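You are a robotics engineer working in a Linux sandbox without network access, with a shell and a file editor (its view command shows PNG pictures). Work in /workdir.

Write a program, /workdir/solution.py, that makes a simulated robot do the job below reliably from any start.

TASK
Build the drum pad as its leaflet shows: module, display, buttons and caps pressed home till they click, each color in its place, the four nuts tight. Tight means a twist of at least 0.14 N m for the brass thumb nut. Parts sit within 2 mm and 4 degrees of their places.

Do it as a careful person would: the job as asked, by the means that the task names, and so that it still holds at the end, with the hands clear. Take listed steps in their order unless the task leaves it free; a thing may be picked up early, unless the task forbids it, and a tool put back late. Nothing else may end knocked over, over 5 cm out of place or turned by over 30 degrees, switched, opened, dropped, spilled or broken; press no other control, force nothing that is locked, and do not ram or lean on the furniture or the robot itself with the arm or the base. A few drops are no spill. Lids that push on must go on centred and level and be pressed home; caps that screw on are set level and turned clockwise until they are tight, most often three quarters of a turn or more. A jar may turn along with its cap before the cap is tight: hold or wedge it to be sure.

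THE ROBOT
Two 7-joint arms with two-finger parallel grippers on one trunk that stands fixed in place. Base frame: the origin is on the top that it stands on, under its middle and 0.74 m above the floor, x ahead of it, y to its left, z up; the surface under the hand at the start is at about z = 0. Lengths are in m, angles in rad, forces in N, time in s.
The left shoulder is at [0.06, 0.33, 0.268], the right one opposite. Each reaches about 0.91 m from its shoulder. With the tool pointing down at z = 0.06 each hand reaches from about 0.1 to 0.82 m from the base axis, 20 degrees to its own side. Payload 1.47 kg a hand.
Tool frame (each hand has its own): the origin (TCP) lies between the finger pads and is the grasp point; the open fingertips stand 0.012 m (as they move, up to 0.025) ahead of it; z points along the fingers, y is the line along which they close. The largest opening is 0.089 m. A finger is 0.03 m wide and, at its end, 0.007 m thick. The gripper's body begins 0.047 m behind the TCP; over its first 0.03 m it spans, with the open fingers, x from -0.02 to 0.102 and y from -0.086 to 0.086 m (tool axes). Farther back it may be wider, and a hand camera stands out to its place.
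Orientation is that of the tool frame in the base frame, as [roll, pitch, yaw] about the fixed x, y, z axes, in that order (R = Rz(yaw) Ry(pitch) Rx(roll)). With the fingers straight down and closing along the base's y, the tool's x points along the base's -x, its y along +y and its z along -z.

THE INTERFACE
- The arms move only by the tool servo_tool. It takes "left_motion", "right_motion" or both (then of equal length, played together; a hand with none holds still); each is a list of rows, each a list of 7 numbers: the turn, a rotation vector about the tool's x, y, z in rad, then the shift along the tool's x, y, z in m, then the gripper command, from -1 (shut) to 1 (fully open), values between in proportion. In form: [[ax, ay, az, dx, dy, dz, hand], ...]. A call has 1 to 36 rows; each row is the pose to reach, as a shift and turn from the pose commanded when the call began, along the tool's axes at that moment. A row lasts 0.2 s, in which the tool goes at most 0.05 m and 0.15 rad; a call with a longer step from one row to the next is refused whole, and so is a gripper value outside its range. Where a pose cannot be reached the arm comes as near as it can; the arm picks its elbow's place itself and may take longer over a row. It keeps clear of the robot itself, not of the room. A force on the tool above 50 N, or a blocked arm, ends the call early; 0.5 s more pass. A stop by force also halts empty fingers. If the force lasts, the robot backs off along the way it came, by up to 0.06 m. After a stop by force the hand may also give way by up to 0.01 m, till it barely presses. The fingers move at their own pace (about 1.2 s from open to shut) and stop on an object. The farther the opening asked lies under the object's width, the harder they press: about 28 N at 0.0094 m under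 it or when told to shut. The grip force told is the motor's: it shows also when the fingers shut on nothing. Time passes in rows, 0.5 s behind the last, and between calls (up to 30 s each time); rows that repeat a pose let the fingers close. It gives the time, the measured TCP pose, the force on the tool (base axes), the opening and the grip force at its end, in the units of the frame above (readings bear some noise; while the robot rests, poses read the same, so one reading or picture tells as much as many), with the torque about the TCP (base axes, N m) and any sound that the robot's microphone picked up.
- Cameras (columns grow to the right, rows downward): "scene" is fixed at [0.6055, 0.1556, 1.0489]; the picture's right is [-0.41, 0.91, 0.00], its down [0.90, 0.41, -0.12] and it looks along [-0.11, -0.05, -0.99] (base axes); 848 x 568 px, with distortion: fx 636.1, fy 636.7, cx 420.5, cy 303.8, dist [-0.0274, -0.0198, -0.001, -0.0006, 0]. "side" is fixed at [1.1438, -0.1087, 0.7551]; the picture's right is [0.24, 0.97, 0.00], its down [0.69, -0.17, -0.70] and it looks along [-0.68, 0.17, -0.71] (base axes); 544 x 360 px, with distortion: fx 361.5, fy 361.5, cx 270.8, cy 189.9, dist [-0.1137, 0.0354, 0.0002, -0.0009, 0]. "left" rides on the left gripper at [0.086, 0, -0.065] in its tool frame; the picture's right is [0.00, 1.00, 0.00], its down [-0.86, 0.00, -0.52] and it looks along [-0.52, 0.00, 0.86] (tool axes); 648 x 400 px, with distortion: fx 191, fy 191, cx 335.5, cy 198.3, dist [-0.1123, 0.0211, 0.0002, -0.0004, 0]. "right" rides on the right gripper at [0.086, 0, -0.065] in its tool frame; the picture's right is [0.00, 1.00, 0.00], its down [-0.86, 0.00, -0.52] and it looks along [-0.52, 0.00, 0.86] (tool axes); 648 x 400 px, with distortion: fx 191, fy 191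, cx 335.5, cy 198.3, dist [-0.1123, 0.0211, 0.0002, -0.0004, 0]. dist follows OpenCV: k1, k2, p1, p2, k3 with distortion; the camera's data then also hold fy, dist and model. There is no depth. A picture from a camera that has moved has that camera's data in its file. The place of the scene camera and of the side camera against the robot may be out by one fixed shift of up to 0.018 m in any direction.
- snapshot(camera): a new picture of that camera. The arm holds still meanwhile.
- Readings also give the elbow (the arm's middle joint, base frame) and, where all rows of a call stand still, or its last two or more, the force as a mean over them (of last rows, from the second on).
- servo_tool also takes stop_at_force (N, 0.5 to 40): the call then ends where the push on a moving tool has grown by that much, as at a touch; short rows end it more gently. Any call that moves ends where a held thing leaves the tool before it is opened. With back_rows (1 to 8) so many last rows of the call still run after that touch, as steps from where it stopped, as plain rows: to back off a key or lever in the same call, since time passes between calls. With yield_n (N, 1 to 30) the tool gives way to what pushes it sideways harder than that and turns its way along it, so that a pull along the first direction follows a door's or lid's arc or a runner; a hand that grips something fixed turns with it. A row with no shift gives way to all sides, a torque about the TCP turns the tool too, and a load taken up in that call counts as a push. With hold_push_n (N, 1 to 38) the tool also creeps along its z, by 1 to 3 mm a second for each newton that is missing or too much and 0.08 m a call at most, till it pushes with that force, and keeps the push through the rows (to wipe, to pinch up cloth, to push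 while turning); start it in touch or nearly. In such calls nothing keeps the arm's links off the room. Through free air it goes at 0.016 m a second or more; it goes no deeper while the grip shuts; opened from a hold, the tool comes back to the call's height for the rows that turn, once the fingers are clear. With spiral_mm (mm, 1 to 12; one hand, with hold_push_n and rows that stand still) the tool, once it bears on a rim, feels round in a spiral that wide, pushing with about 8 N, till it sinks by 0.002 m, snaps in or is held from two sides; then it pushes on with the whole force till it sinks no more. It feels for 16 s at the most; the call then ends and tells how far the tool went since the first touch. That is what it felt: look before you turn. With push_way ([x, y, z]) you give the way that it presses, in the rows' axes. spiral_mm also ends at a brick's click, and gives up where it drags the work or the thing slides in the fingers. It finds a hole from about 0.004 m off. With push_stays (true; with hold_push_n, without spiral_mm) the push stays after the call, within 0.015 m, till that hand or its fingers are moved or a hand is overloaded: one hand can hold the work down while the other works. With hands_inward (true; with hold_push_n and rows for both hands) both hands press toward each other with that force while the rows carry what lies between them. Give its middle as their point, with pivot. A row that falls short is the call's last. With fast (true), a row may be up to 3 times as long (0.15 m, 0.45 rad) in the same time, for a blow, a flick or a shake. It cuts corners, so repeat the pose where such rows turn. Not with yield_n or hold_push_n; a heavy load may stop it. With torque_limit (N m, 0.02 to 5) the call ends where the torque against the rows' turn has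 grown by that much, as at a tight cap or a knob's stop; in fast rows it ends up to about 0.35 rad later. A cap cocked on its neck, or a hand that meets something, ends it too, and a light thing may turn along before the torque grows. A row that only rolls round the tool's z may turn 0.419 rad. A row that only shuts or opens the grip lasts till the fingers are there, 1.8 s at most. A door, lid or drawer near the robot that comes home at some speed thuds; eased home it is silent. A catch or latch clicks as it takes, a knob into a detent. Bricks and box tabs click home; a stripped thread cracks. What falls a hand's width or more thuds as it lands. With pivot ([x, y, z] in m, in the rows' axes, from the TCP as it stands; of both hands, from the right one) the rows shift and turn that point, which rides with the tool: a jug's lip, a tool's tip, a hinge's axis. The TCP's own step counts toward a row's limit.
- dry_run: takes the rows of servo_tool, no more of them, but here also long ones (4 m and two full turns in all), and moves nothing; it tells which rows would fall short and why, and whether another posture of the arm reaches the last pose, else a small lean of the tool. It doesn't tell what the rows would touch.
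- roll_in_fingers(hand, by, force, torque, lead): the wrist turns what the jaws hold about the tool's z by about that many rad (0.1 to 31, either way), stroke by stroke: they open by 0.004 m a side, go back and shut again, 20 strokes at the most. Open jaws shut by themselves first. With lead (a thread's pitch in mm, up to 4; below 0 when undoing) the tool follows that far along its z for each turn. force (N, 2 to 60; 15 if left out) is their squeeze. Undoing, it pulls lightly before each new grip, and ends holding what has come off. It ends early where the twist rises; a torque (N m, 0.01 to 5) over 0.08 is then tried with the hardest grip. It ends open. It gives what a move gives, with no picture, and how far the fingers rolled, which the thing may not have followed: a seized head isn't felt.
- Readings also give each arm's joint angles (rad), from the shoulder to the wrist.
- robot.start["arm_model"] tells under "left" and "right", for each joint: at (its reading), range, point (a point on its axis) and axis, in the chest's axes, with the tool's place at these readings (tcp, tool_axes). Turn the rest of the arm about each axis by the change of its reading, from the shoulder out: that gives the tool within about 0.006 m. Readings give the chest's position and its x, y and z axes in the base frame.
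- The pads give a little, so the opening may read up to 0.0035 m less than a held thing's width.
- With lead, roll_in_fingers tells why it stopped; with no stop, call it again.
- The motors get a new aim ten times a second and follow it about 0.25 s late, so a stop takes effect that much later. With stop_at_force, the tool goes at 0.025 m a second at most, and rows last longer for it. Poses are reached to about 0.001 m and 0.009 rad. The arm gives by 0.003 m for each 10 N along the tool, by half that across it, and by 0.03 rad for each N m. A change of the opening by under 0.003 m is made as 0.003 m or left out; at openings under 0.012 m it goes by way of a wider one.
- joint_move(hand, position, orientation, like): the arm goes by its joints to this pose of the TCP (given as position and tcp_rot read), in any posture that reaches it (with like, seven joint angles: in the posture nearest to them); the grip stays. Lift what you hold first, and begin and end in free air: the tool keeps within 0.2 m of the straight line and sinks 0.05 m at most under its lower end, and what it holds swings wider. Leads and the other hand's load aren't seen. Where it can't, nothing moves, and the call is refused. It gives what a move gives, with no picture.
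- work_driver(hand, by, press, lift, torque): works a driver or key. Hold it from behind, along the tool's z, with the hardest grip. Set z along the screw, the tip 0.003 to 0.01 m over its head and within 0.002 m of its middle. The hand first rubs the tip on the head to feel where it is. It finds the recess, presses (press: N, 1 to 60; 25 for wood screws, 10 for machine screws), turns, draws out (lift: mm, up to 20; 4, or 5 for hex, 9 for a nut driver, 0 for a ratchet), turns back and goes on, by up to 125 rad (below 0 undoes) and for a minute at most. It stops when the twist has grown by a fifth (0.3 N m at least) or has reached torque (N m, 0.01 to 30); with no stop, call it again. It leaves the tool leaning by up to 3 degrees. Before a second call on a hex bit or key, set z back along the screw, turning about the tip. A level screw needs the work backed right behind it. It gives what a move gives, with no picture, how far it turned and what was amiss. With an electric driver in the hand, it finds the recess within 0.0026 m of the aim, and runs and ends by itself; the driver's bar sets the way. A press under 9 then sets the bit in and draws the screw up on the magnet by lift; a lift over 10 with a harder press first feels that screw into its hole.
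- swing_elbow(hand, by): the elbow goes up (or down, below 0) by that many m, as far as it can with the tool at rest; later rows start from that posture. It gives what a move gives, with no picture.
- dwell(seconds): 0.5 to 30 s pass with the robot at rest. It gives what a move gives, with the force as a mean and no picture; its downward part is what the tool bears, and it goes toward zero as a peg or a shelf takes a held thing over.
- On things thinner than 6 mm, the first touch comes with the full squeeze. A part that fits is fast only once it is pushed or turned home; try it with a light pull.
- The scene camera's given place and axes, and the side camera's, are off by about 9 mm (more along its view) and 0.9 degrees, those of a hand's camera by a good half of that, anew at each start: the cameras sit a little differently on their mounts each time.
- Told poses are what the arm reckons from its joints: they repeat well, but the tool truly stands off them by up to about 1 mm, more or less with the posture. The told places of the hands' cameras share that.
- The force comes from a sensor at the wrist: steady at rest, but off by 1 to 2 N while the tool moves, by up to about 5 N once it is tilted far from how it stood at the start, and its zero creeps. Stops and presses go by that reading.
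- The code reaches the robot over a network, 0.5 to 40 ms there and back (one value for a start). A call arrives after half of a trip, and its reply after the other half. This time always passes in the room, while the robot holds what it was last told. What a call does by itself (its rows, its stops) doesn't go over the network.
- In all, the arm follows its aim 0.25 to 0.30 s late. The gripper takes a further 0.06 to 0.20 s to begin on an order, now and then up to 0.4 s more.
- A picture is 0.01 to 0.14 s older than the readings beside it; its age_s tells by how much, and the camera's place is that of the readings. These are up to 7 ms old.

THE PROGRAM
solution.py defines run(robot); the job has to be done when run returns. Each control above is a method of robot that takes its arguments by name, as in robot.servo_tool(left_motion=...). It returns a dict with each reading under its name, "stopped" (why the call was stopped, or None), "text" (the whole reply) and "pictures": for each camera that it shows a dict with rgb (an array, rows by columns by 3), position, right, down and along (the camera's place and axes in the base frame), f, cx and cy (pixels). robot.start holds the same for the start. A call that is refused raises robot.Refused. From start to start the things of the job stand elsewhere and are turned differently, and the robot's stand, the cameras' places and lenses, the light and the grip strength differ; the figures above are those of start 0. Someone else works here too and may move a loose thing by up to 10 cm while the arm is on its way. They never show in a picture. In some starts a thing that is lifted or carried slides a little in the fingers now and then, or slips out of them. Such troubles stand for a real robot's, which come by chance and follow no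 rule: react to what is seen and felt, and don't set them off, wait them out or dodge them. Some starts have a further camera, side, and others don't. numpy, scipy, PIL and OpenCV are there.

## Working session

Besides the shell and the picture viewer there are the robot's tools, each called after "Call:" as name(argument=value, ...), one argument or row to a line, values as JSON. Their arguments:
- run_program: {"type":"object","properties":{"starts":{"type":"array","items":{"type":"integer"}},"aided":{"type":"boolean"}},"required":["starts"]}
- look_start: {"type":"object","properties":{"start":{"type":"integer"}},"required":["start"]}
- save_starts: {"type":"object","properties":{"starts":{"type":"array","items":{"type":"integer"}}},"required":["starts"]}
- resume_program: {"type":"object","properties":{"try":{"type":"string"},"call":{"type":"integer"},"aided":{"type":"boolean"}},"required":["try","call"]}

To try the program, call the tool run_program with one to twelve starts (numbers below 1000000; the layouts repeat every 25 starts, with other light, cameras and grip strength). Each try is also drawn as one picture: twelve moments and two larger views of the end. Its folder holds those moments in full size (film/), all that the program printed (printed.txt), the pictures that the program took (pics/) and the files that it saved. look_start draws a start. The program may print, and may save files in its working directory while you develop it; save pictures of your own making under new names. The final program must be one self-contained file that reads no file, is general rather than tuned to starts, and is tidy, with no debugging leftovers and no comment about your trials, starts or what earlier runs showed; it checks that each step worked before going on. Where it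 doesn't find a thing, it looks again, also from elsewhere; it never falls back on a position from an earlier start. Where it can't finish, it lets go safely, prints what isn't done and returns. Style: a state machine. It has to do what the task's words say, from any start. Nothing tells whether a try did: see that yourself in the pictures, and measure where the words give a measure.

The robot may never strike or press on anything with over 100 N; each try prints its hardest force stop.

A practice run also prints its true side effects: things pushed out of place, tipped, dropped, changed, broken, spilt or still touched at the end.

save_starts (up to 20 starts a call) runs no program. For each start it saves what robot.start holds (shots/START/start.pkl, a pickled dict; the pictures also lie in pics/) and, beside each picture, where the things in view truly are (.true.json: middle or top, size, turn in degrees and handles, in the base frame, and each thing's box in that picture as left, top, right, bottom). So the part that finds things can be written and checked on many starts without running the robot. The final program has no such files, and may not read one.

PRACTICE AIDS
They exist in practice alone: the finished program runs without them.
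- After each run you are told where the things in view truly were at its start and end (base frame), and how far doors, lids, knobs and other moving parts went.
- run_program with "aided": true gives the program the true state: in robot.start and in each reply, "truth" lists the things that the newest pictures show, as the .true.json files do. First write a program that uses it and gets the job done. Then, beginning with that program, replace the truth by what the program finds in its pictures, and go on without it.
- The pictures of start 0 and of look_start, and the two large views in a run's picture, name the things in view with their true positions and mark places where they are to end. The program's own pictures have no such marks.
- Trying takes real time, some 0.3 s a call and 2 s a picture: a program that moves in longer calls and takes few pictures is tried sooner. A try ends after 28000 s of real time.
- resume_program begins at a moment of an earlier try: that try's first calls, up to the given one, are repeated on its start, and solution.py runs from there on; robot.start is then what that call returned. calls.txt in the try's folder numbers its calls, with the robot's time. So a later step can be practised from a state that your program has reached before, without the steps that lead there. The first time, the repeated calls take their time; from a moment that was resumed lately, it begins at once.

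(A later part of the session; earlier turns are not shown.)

Call:
run_program(
  starts=[50,51,54,56,60,63,52,57],
  aided=true,
)

```text
start 50: the program ran to its end; ended at 744 s after 413 calls; force stops 0; side effects: none; picture: runs/033_start50/film.png
truly, at the start (base frame, m): encoder board middle [0.193, 0.158, 0.045], turned 135.0 degrees; face plate middle [0.619, -0.244, 0.025], turned 135.0 degrees; controller module middle [0.569, 0.014, 0.016], turned -129.0 degrees; round display middle [0.578, -0.081, 0.019], turned -94.0 degrees; brass thumb nut middle [0.575, 0.09, 0.016], turned 166.0 degrees; brass thumb nut middle [0.673, -0.135, 0.016], turned 174.0 degrees; brass thumb nut middle [0.722, -0.038, 0.009], turned 141.0 degrees; brass thumb nut middle [0.351, 0.115, 0.016], turned 29.0 degrees; arcade button middle [0.294, 0.271, 0.023], turned 53.0 degrees; arcade button middle [0.34, 0.346, 0.018], turned 27.0 degrees; arcade button middle [0.223, 0.315, 0.028], turned 135.0 degrees; arcade button middle [0.376, 0.277, 0.023], turned 177.0 degrees; arcade button middle [0.269, 0.361, 0.028], turned 135.0 degrees; arcade button middle [0.415, 0.186, 0.023], turned -24.0 degrees; arcade button middle [0.336, 0.17, 0.023], turned -62.0 degrees; arcade button middle [0.478, 0.154, 0.023], turned -94.0 degrees
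truly, at the end (base frame, m): encoder board middle [0.421, -0.017, 0.045], turned 135.0 degrees; face plate middle [0.619, -0.244, 0.025], turned 135.0 degrees; controller module middle [0.446, -0.068, 0.033], turned 135.0 degrees; round display middle [0.384, -0.054, 0.041], turned 135.0 degrees; brass thumb nut middle [0.575, 0.09, 0.016], turned 166.0 degrees; brass thumb nut middle [0.673, -0.135, 0.016], turned 174.0 degrees; brass thumb nut middle [0.722, -0.038, 0.009], turned 141.0 degrees; brass thumb nut middle [0.351, 0.115, 0.016], turned 29.0 degrees; arcade button middle [0.292, 0.273, 0.022], turned 113.0 degrees; arcade button middle [0.34, 0.345, 0.018], turned 17.0 degrees; arcade button middle [0.223, 0.315, 0.028], turned 135.0 degrees; arcade button middle [0.376, 0.274, 0.023], turned -118.0 degrees; arcade button middle [0.269, 0.361, 0.028], turned 135.0 degrees; arcade button middle [0.414, 0.183, 0.023], turned -89.0 degrees; arcade button middle [0.333, 0.169, 0.023], turned -127.0 degrees; arcade button middle [0.475, 0.154, 0.023], turned -159.0 degrees

start 51: the program ran to its end; ended at 1052 s after 554 calls; force stops 0; side effects: none; picture: runs/033_start51/film.png
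truly, at the start (base frame, m): encoder board middle [0.448, 0.275, 0.045], turned 90.0 degrees; face plate middle [0.465, -0.31, 0.025], turned 90.0 degrees; controller module middle [0.592, -0.224, 0.016], turned 166.0 degrees; round display middle [0.653, 0.244, 0.019], turned 85.0 degrees; brass thumb nut middle [0.564, -0.149, 0.016], turned -66.0 degrees; brass thumb nut middle [0.597, -0.03, 0.016], turned -107.0 degrees; brass thumb nut middle [0.616, 0.046, 0.016], turned -165.0 degrees; brass thumb nut middle [0.607, -0.087, 0.016], turned -76.0 degrees; arcade button middle [0.685, 0.043, 0.018], turned 24.0 degrees; arcade button middle [0.645, 0.305, 0.028], turned 90.0 degrees; arcade button middle [0.58, 0.365, 0.028], turned 90.0 degrees; arcade button middle [0.573, 0.23, 0.022], turned -174.0 degrees; arcade button middle [0.635, 0.359, 0.023], turned 132.0 degrees; arcade button middle [0.58, 0.305, 0.028], turned 90.0 degrees; arcade button middle [0.69, -0.014, 0.017], turned 18.0 degrees; arcade button middle [0.502, 0.157, 0.023], turned 88.0 degrees
truly, at the end (base frame, m): encoder board middle [0.485, -0.01, 0.045], turned 90.0 degrees; face plate middle [0.465, -0.31, 0.025], turned 90.0 degrees; controller module middle [0.414, 0.172, 0.032], turned -52.0 degrees; round display middle [0.433, -0.011, 0.041], turned 90.0 degrees; brass thumb nut middle [0.564, -0.149, 0.016], turned -66.0 degrees; brass thumb nut middle [0.597, -0.03, 0.016], turned -107.0 degrees; brass thumb nut middle [0.616, 0.046, 0.016], turned -165.0 degrees; brass thumb nut middle [0.607, -0.087, 0.016], turned -76.0 degrees; arcade button middle [0.686, 0.041, 0.018], turned 5.0 degrees; arcade button middle [0.645, 0.305, 0.028], turned 90.0 degrees; arcade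 button middle [0.58, 0.365, 0.028], turned 90.0 degrees; arcade button middle [0.573, 0.229, 0.023], turned -174.0 degrees; arcade button middle [0.635, 0.359, 0.023], turned 132.0 degrees; arcade button middle [0.58, 0.305, 0.028], turned 90.0 degrees; arcade button middle [0.689, -0.015, 0.017], turned 8.0 degrees; arcade button middle [0.502, 0.157, 0.023], turned 88.0 degrees

start 54: the program ran to its end; ended at 504 s after 276 calls; force stops 1, the hardest at 50 N; side effects: none; picture: runs/033_start54/film.png
truly, at the start (base frame, m): encoder board middle [0.448, 0.175, 0.045], turned 90.0 degrees; face plate middle [0.465, -0.41, 0.025], turned 90.0 degrees; controller module middle [0.63, -0.24, 0.016], turned 90.0 degrees; round display middle [0.608, -0.034, 0.019], turned -113.0 degrees; brass thumb nut middle [0.687, -0.311, 0.009], turned -86.0 degrees; brass thumb nut middle [0.574, -0.313, 0.016], turned -100.0 degrees; brass thumb nut middle [0.604, -0.141, 0.016], turned 74.0 degrees; brass thumb nut middle [0.588, -0.253, 0.016], turned -168.0 degrees; arcade button middle [0.553, 0.077, 0.023], turned 59.0 degrees; arcade button middle [0.667, 0.152, 0.022], turned 41.0 degrees; arcade button middle [0.555, 0.273, 0.023], turned 22.0 degrees; arcade button middle [0.634, 0.064, 0.023], turned -72.0 degrees; arcade button middle [0.645, 0.265, 0.028], turned 90.0 degrees; arcade button middle [0.547, 0.179, 0.023], turned 145.0 degrees; arcade button middle [0.67, -0.033, 0.022], turned 50.0 degrees; arcade button middle [0.611, 0.117, 0.023], turned -81.0 degrees
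truly, at the end (base frame, m): encoder board middle [0.486, -0.11, 0.045], turned 90.0 degrees; face plate middle [0.465, -0.41, 0.025], turned 90.0 degrees; controller module middle [0.467, -0.164, 0.032], turned 90.0 degrees; round display middle [0.434, -0.11, 0.041], turned 90.0 degrees; brass thumb nut middle [0.687, -0.311, 0.009], turned -86.0 degrees; brass thumb nut middle [0.573, -0.313, 0.016], turned -101.0 degrees; brass thumb nut middle [0.604, -0.141, 0.016], turned 74.0 degrees; brass thumb nut middle [0.588, -0.253, 0.016], turned -168.0 degrees; arcade button middle [0.553, 0.077, 0.023], turned 59.0 degrees; arcade button middle [0.667, 0.152, 0.023], turned 41.0 degrees; arcade button middle [0.555, 0.273, 0.023], turned 22.0 degrees; arcade button middle [0.634, 0.064, 0.023], turned -72.0 degrees; arcade button middle [0.645, 0.265, 0.028], turned 90.0 degrees; arcade button middle [0.547, 0.179, 0.023], turned 145.0 degrees; arcade button middle [0.671, -0.033, 0.022], turned 49.0 degrees; arcade button middle [0.611, 0.117, 0.023], turned -81.0 degrees

start 56: the program ran to its end; ended at 467 s after 275 calls; force stops 0; side effects: none; picture: runs/033_start56/film.png
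truly, at the start (base frame, m): encoder board middle [0.448, 0.175, 0.045], turned 90.0 degrees; face plate middle [0.465, -0.41, 0.025], turned 90.0 degrees; controller module middle [0.633, 0.036, 0.016], turned -33.0 degrees; round display middle [0.548, -0.264, 0.019], turned -26.0 degrees; brass thumb nut middle [0.618, -0.25, 0.016], turned -4.0 degrees; brass thumb nut middle [0.626, -0.091, 0.016], turned -23.0 degrees; brass thumb nut middle [0.491, 0.035, 0.016], turned -94.0 degrees; brass thumb nut middle [0.591, -0.174, 0.016], turned 10.0 degrees; arcade button middle [0.542, 0.038, 0.023], turned -84.0 degrees; arcade button middle [0.63, 0.202, 0.023], turned -77.0 degrees; arcade button middle [0.58, 0.265, 0.028], turned 90.0 degrees; arcade button middle [0.652, 0.098, 0.023], turned -7.0 degrees; arcade button middle [0.645, 0.265, 0.028], turned 90.0 degrees; arcade button middle [0.606, -0.023, 0.023], turned 111.0 degrees; arcade button middle [0.567, 0.164, 0.023], turned 82.0 degrees; arcade button middle [0.645, 0.145, 0.028], turned 90.0 degrees
truly, at the end (base frame, m): encoder board middle [0.485, -0.11, 0.045], turned 90.0 degrees; face plate middle [0.465, -0.41, 0.025], turned 90.0 degrees; controller module middle [0.467, -0.165, 0.033], turned 90.0 degrees; round display middle [0.433, -0.111, 0.041], turned 90.0 degrees; brass thumb nut middle [0.618, -0.25, 0.016], turned -4.0 degrees; brass thumb nut middle [0.626, -0.091, 0.016], turned -23.0 degrees; brass thumb nut middle [0.491, 0.035, 0.016], turned -94.0 degrees; brass thumb nut middle [0.591, -0.174, 0.016], turned 10.0 degrees; arcade button middle [0.54, 0.038, 0.022], turned -144.0 degrees; arcade button middle [0.633, 0.203, 0.022], turned -16.0 degrees; arcade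 button middle [0.58, 0.265, 0.028], turned 90.0 degrees; arcade button middle [0.652, 0.094, 0.023], turned -72.0 degrees; arcade button middle [0.645, 0.265, 0.028], turned 90.0 degrees; arcade button middle [0.603, -0.024, 0.023], turned 176.0 degrees; arcade button middle [0.564, 0.165, 0.023], turned 148.0 degrees; arcade button middle [0.645, 0.145, 0.028], turned 90.0 degrees

start 60: the program ran to its end; ended at 1132 s after 641 calls; force stops 0; side effects: none; picture: runs/033_start60/film.png
truly, at the start (base frame, m): encoder board middle [0.448, 0.275, 0.045], turned 90.0 degrees; face plate middle [0.465, -0.31, 0.025], turned 90.0 degrees; controller module middle [0.682, -0.142, 0.014], turned -158.0 degrees; round display middle [0.481, -0.153, 0.019], turned 131.0 degrees; brass thumb nut middle [0.666, -0.185, 0.016], turned -76.0 degrees; brass thumb nut middle [0.592, -0.225, 0.016], turned -169.0 degrees; brass thumb nut middle [0.603, -0.005, 0.016], turned 141.0 degrees; brass thumb nut middle [0.614, 0.093, 0.016], turned 175.0 degrees; arcade button middle [0.576, 0.207, 0.022], turned 37.0 degrees; arcade button middle [0.645, 0.305, 0.028], turned 90.0 degrees; arcade button middle [0.58, 0.365, 0.028], turned 90.0 degrees; arcade button middle [0.555, 0.137, 0.023], turned 31.0 degrees; arcade button middle [0.645, 0.365, 0.028], turned 90.0 degrees; arcade button middle [0.58, 0.305, 0.028], turned 90.0 degrees; arcade button middle [0.641, 0.159, 0.023], turned -104.0 degrees; arcade button middle [0.657, 0.063, 0.023], turned -128.0 degrees
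truly, at the end (base frame, m): encoder board middle [0.486, -0.01, 0.045], turned 90.0 degrees; face plate middle [0.465, -0.31, 0.025], turned 90.0 degrees; controller module middle [0.459, 0.172, 0.032], turned -46.0 degrees; round display middle [0.434, -0.01, 0.041], turned 91.0 degrees; brass thumb nut middle [0.666, -0.185, 0.016], turned -76.0 degrees; brass thumb nut middle [0.592, -0.225, 0.016], turned -169.0 degrees; brass thumb nut middle [0.603, -0.005, 0.016], turned 141.0 degrees; brass thumb nut middle [0.614, 0.093, 0.016], turned 175.0 degrees; arcade button middle [0.577, 0.207, 0.023], turned 37.0 degrees; arcade button middle [0.645, 0.305, 0.028], turned 90.0 degrees; arcade button middle [0.58, 0.365, 0.028], turned 90.0 degrees; arcade button middle [0.555, 0.137, 0.023], turned 31.0 degrees; arcade button middle [0.645, 0.365, 0.028], turned 90.0 degrees; arcade button middle [0.58, 0.305, 0.028], turned 90.0 degrees; arcade button middle [0.641, 0.159, 0.023], turned -104.0 degrees; arcade button middle [0.657, 0.063, 0.023], turned -128.0 degrees

start 63: the program ran to its end; ended at 600 s after 320 calls; force stops 0; side effects: none; picture: runs/033_start63/film.png
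truly, at the start (base frame, m): encoder board middle [0.448, 0.075, 0.045], turned 90.0 degrees; face plate middle [0.465, -0.51, 0.025], turned 90.0 degrees; controller module middle [0.597, -0.295, 0.016], turned 89.0 degrees; round display middle [0.601, -0.095, 0.019], turned -43.0 degrees; brass thumb nut middle [0.554, -0.361, 0.016], turned -81.0 degrees; brass thumb nut middle [0.496, -0.374, 0.016], turned 96.0 degrees; brass thumb nut middle [0.606, -0.233, 0.016], turned 14.0 degrees; brass thumb nut middle [0.659, -0.345, 0.016], turned -79.0 degrees; arcade button middle [0.462, -0.063, 0.022], turned -153.0 degrees; arcade button middle [0.662, -0.19, 0.022], turned 152.0 degrees; arcade button middle [0.58, 0.165, 0.028], turned 90.0 degrees; arcade button middle [0.645, -0.015, 0.028], turned 90.0 degrees; arcade button middle [0.627, 0.18, 0.023], turned 91.0 degrees; arcade button middle [0.58, 0.105, 0.028], turned 90.0 degrees; arcade button middle [0.563, 0.019, 0.023], turned -127.0 degrees; arcade button middle [0.651, -0.074, 0.023], turned -153.0 degrees
truly, at the end (base frame, m):

start 52: the program ran to its end; ended at 786 s after 435 calls; force stops 1, the hardest at 50 N; side effects: none; picture: runs/033_start52/film.png
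truly, at the start (base frame, m): encoder board middle [0.193, 0.087, 0.045], turned 135.0 degrees; face plate middle [0.619, -0.315, 0.025], turned 135.0 degrees; controller module middle [0.528, -0.209, 0.016], turned -133.0 degrees; round display middle [0.663, -0.045, 0.015], turned 73.0 degrees; brass thumb nut middle [0.65, -0.144, 0.016], turned 130.0 degrees; brass thumb nut middle [0.612, -0.103, 0.016], turned -19.0 degrees; brass thumb nut middle [0.454, 0.065, 0.016], turned -151.0 degrees; brass thumb nut middle [0.484, 0.167, 0.007], turned -117.0 degrees; arcade button middle [0.315, 0.107, 0.022], turned 84.0 degrees; arcade button middle [0.311, 0.247, 0.028], turned 135.0 degrees; arcade button middle [0.223, 0.244, 0.028], turned 135.0 degrees; arcade button middle [0.603, -0.013, 0.022], turned 70.0 degrees; arcade button middle [0.269, 0.29, 0.028], turned 135.0 degrees; arcade button middle [0.286, 0.201, 0.023], turned 24.0 degrees; arcade button middle [0.34, 0.046, 0.022], turned -78.0 degrees; arcade button middle [0.372, 0.183, 0.023], turned 179.0 degrees
truly, at the end (base frame, m): encoder board middle [0.421, -0.089, 0.045], turned 135.0 degrees; face plate middle [0.619, -0.315, 0.025], turned 135.0 degrees; controller module middle [0.446, -0.14, 0.033], turned 135.0 degrees; round display middle [0.384, -0.125, 0.041], turned 135.0 degrees; brass thumb nut middle [0.65, -0.144, 0.016], turned 131.0 degrees; brass thumb nut middle [0.613, -0.103, 0.016], turned -19.0 degrees; brass thumb nut middle [0.454, 0.065, 0.016], turned -151.0 degrees; brass thumb nut middle [0.484, 0.167, 0.007], turned -117.0 degrees; arcade button middle [0.315, 0.107, 0.023], turned 83.0 degrees; arcade button middle [0.311, 0.247, 0.028], turned 135.0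 degrees; arcade button middle [0.223, 0.244, 0.028], turned 135.0 degrees; arcade button middle [0.603, -0.013, 0.023], turned 71.0 degrees; arcade button middle [0.269, 0.29, 0.028], turned 135.0 degrees; arcade button middle [0.287, 0.201, 0.023], turned 24.0 degrees; arcade button middle [0.34, 0.046, 0.023], turned -78.0 degrees; arcade button middle [0.372, 0.183, 0.023], turned 179.0 degrees

start 57: the program ran to its end; ended at 1021 s after 523 calls; force stops 0; side effects: none; picture: runs/033_start57/film.png
truly, at the start (base frame, m): encoder board middle [0.448, 0.175, 0.045], turned 90.0 degrees; face plate middle [0.465, -0.41, 0.025], turned 90.0 degrees; controller module middle [0.658, 0.023, 0.016], turned 89.0 degrees; round display middle [0.63, 0.215, 0.019], turned 92.0 degrees; brass thumb nut middle [0.67, -0.421, 0.016], turned 12.0 degrees; brass thumb nut middle [0.541, -0.247, 0.016], turned -106.0 degrees; brass thumb nut middle [0.67, -0.032, 0.016], turned -85.0 degrees; brass thumb nut middle [0.615, -0.224, 0.016], turned 100.0 degrees; arcade button middle [0.557, 0.149, 0.022], turned 149.0 degrees; arcade button middle [0.567, 0.21, 0.022], turned 46.0 degrees; arcade button middle [0.58, 0.265, 0.028], turned 90.0 degrees; arcade button middle [0.468, 0.055, 0.023], turned 60.0 degrees; arcade button middle [0.645, 0.265, 0.028], turned 90.0 degrees; arcade button middle [0.521, 0.035, 0.023], turned 145.0 degrees; arcade button middle [0.571, 0.043, 0.023], turned 69.0 degrees; arcade button middle [0.548, 0.098, 0.023], turned 157.0 degrees
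truly, at the end (base frame, m): encoder board middle [0.485, -0.111, 0.045], turned 90.0 degrees; face plate middle [0.465, -0.41, 0.025], turned 90.0 degrees; controller module middle [0.463, 0.284, 0.032], turned 115.0 degrees; round display middle [0.433, -0.111, 0.041], turned 92.0 degrees; brass thumb nut middle [0.67, -0.421, 0.016], turned 12.0 degrees; brass thumb nut middle [0.541, -0.247, 0.016], turned -106.0 degrees; brass thumb nut middle [0.67, -0.032, 0.016], turned -85.0 degrees; brass thumb nut middle [0.615, -0.224, 0.016], turned 100.0 degrees; arcade button middle [0.557, 0.149, 0.023], turned 149.0 degrees; arcade button middle [0.567, 0.21, 0.023], turned 47.0 degrees; arcade button middle [0.58, 0.265, 0.028], turned 90.0 degrees; arcade button middle [0.468, 0.055, 0.023], turned 60.0 degrees; arcade button middle [0.645, 0.265, 0.028], turned 90.0 degrees; arcade button middle [0.521, 0.035, 0.023], turned 146.0 degrees; arcade button middle [0.571, 0.043, 0.023], turned 69.0 degrees; arcade button middle [0.548, 0.098, 0.023], turned 157.0 degrees
```

```bash
cd /workdir; cp -r src src_c12c; ./sm4 033 | cut -c1-1100
```

```text
runs/033_start50
[#55 0/0 l FIT c1.2 (l0 r0) (l0] 
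  DROP dis 180 [#74 179/180 l c29.4 (l-14 r0) (l70] !no way to take ! sear [#138 179/180 l c29.2 (l-14 r0) (l70] set_ [#156 90/90 l c8.5 (l-14 r0) (l70] set_ [#174 0/0 r FIT c0.7 (l0 r0) (l0] 
  DROP dis 46 [#189 46/46 r c6.5 (l0 r0) (l46] [#205 46/46 r c6.8 (l0 r0) (l46] set_ [#231 0/0 r FIT c1.9 (l0 r0) (l0] fit_ [#250 0/0 l FIT c1.6 (l0 r0) (l0] 
  DROP mod 0 [#267 0/0 r c7.9 (l0 r0) (l0] set_ [#283 0/0 r FIT c1.0 (l0 r0) (l0] 
  DROP mod 90 [#294 90/90 r c26.8 (l0 r0) (l0] set_ [#316 90/90 r c25.6 (l0 r0) (l0] set_ [#334 89/90 l c12.0 (l-7 r0) (l69] [#344 90/90 l c25.6 (l0 r0) (l0] set_ [#368 89/90 l c14.5 (l-7 r0) (l69] set_ [#386 0/0 r FIT c2.7 (l0 r0) (l0] fit_
runs/033_start51
[#57 0/0 l FIT c0.4 (l0 r0) (l0] 
  DROP dis 180 [#74 179/180 l c28.8 (l-14 r0) (l70] set_ [#98 89/90 l c8.0 (l-14 r0) (l70] set_ [#116 0/0 l FIT c1.6 (l0 r0) (l0] 
  DROP dis 180 [#127 179/180 l c28.3 (l-14 r0) (l70] set_ [#148 90/90 l c8.0 (l-14 r0) (l70] set_ [#166 0/0 l FIT c1.2 (l0 r0) (l0] fit_ [#188 0/0 r FIT c1.1 (l0 r0) (l0] 
  DROP mod 0 [#202 0/0 r FIT c0.5 (l0 r0) (l0] 
  DROP mod 175 [#218 179/175 r FIT c0.5 (l0 r0) (l0] [#228 179/175 l c33.8 (l-7 r0) (l69] set_ sear !it is nowhere to be seen! sear !it is nowhere to be seen! sear !it is nowhere to be seen! sear !it is nowhere to be seen! sear !it is nowhere to be seen! sear !it is nowhere to be seen! sear !it is nowhere to be seen! sear !it is nowhere to be seen! sear !it is nowhere to be seen! fini
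runs/033_start52
[#71 22/23 l c6.4 (l0 r0) (l22] set_ [#85 0/0 r FIT c0.7 (l0 r0) (l0] 
  DROP dis 180 [#100 179/180 r FIT c0.7 (l0 r0) (l0] [#114 179/180 l c29.5 (l-14 r0) (l69] set_ [#139 90/90 l c8.4 (l-14 r0) (l69] set_ [#163 0/0 r FIT c0.6 (l0 r0) (l0] !didn't close! sear [#218 0/0 r c5.3 (l0 r0) (l0] set_ [#231 0/0 r FIT c1.0 (l0 r0) (l0] 
  DROP dis 180 [#246 179/180 l c29.8 (l-14 r0) (l69] set_ !the left arm was stopped! [#284 89/90 l c8.8 (l-14 r0) (l69] set_ [#304 0/0 l FIT c0.8 (l0 r0) (l0] [#314 0/0 l FIT c0.7 (l0 r0) (l0] fit_ [#342 0/0 r FIT c2.0 (l0 r0) (l0] 
  DROP mod 90 [#355 89/90 r c31.8 (l-7 r0) (l-7] set_ [#378 90/90 l c15.1 (l-14 r0) (l69] set_ [#398 0/0 r FIT c1.0 (l0 r0) (l0] 
  DROP mod 0 [#416 0/0 r FIT c0.9 (l0 r0) (l0] fit_
runs/033_start54
[#58 0/0 r FIT c0.9 (l0 r0) (l0] 
  DROP dis 90 [#74 89/90 r FIT c0.9 (l0 r0) (l0] !the left arm was stopped! [#94 90/90 l c8.6 (l-14 r0) (l70] set_ [#120 0/0 l FIT c0.9 (l0 r0) (l0] 
  DROP dis 180 [#132 179/180 l c28.8 (l-14 r0) (l70] set_ [#152 89/90 l c8.1 (l-14 r0) (l70] set_ [#171 0/0 l FIT c1.0 (l0 r0) (l0] fit_ [#193 0/0 r FIT c0.6 (l0 r0) (l0] 
  DROP mod 175 [#206 179/175 r c30.5 (l-7 r0) (l70] set_ [#232 0/0 r FIT c2.4 (l0 r0) (l0] 
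  DROP mod 0 [#248 0/0 r FIT c3.9 (l0 r0) (l0] [#253 0/0 r FIT c2.1 (l0 r0) (l0] fit_
runs/033_start56
[#59 0/0 r FIT c0.9 (l0 r0) (l0] 
  DROP dis 180 [#72 179/180 r c33.3 (l-14 r0) (l70] set_ [#91 90/90 l c7.1 (l-14 r0) (l70] set_ [#123 0/0 l FIT c1.3 (l0 r0) (l0] 
  DROP dis  [#134 179/None l c29.4 (l-14 r0) (l70] set_ [#159 89/90 l c7.8 (l-14 r0) (l70] set_ [#177 0/0 l FIT c0.8 (l0 r0) (l0] fit_ [#220 0/0 r FIT c1.1 (l0 r0) (l0] 
  DROP mod 0 [#239 0/0 r FIT c1.0 (l0 r0) (l0] 
  DROP mod 0 [#250 0/0 r FIT c1.0 (l0 r0) (l0] fit_
runs/033_start57
[#51 0/0 l FIT c0.8 (l0 r0) (l0] 
  DROP dis 102 [#67 89/102 l c7.3 (l-14 r0) (l70] set_ [#88 0/0 l FIT c1.2 (l0 r0) (l0] 
  DROP dis 46 [#99 45/46 l FIT c1.2 (l0 r0) (l0] [#107 45/46 l c6.1 (l-14 r0) (l30] set_ [#125 0/0 l FIT c0.9 (l0 r0) (l0] fit_ [#150 0/0 l FIT c0.9 (l0 r0) (l0] 
  DROP mod 175 [#164 179/175 l c32.3 (l-14 r0) (l70] set_ [#185 90/90 l c10.7 (l-14 r0) (l70] set_ [#203 0/0 l FIT c2.3 (l0 r0) (l0] 
  DROP mod 175 [#214 179/175 l c28.3 (l-14 r0) (l69] set_ sear !it is nowhere to be seen! sear !it is nowhere to be seen! sear !it is nowhere to be seen! sear !it is nowhere to be seen! sear !it is nowhere to be seen! sear !it is nowhere to be seen! sear !it is nowhere to be seen! sear !it is nowhere to be seen! sear !it is nowhere to be seen! fini
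runs/033_start60
[#55 0/0 l c5.7 (l0 r0) (l0] set_ [#70 0/0 r FIT c0.5 (l0 r0) (l0] 
  DROP dis 180 [#88 179/180 r c35.1 (l-14 r0) (l70] set_ [#112 90/90 l c7.3 (l-14 r0) (l70] set_ [#133 0/0 l FIT c1.1 (l0 r0) (l0] 
  DROP dis 90 sear [#181 89/90 l c8.4 (l-14 r0) (l70] set_ [#201 0/0 l FIT c0.7 (l0 r0) (l0] fit_ [#275 15/17 r c8.7 (l11 r2) (l27] set_ [#291 0/0 r FIT c0.8 (l0 r0) (l0] 
  DROP mod 175 [#313 179/175 l c31.1 (l-14 r0) (l70] [#331 179/175 l c30.0 (l-14 r0) (l70] set_ sear !it is nowhere to be seen! sear !it is nowhere to be seen! sear !it is nowhere to be seen! sear !it is nowhere to be seen! sear !it is nowhere to be seen! sear !it is nowhere to be seen! sear !it is nowhere to be seen! sear !it is nowhere to be seen! sear !it is nowhere to be seen! fini
runs/033_start63
[#66 0/0 l FIT c0.9 (l0 r0) (l0] 
  DROP dis  !no way to take ! !no way to take ! !no way to take ! !no way to take ! !no way to take ! !no way to take ! !no way to take ! !no way to take ! !no way to take ! fini SKIPPED the slate display at ( [#230 0/None r c7.3 (l0 r0) (l0] set_ [#242 0/None r FIT c0.6 (l0 r0) (l0] 
  DROP mod  [#255 90/None r c22.1 (l-14 r0) (l70] set_ [#284 0/None r FIT c1.0 (l0 r0) (l0] 
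  DROP mod  [#299 0/None r FIT c2.0 (l0 r0) (l0] fit_
```

```bash
cd /workdir && ls && wc -l src/*.py
```

```text
base.py
box.pkl
box2.pkl
build.sh
cal.py
dev.py
disp.pkl
ds.py
e1.py
e2.py
e3.py
e4.py
ed.py
endsheet.py
final_v1.py
final_v2.py
fitdev.py
fits18.pkl
fits19.pkl
gaps.pkl
hops.pkl
hops2.pkl
ih.py
inhand.pkl
insp.pkl
jb.py
leaf.pkl
lean.pkl
lean2.pkl
lg
lib.py
lib_before_wrap.py
mk33.py
mk77.py
nuts.pkl
o1.txt
o2.txt
o34.pkl
o36.pkl
o99_0.pkl
o99_1.pkl
out.txt
p1.py
panels.pkl
par1.pkl
pics
rec.py
runs
shots
show.sh
sm
sm4
solution.py
src
src_c10
src_c11a
src_c12a
src_c12b
src_c12c
src_c6
src_c8
src_c9
start0
t.py
t10.py
t100.py
t101.py
t102.py
t11.py
t12.py
t13.py
t14.py
t15.py
t16.py
t2.py
t20.py
t21.py
t22.py
t23.py
t24.py
t25.py
t26.py
t27.py
t28.py
t29.py
t3.py
t30.py
t31.py
t32.py
t33.py
t34.py
t35.py
t36.py
t37.py
t38.py
t39.py
t4.py
t40.py
t41.py
t42.py
t43.py
t44.py
t45.py
t46.py
t47.py
t48.py
t49.py
t5.py
t50.py
t51.py
t52.py
t53.py
t54.py
t55.py
t56.py
t57.py
t58.py
t59.py
t6.py
t60.py
t61.py
t62.py
t63.py
t64.py
t65.py
t66.py
t67.py
t68.py
t69.py
t7.py
t70.py
t71.py
t72.py
t73.py
t74.py
t75.py
t76.py
t77.py
t78.py
t79.py
t8.py
t80.py
t81.py
t82.py
t83.py
t84.py
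t85.py
t86.py
t87.py
t88.py
t89.py
t9.py
t90.py
t91.py
t92.py
t93.py
t94.py
t95.py
t96.py
t97.py
t98.py
t99.py
truth.py
unused.py
v
vis.py
   221 src/a_geometry.py
   264 src/b_kit.py
   256 src/c_view.py
   295 src/d_arm.py
   339 src/e_parts.py
   231 src/f_bench.py
   287 src/g_plan.py
   449 src/h_job.py
  2342 total
```

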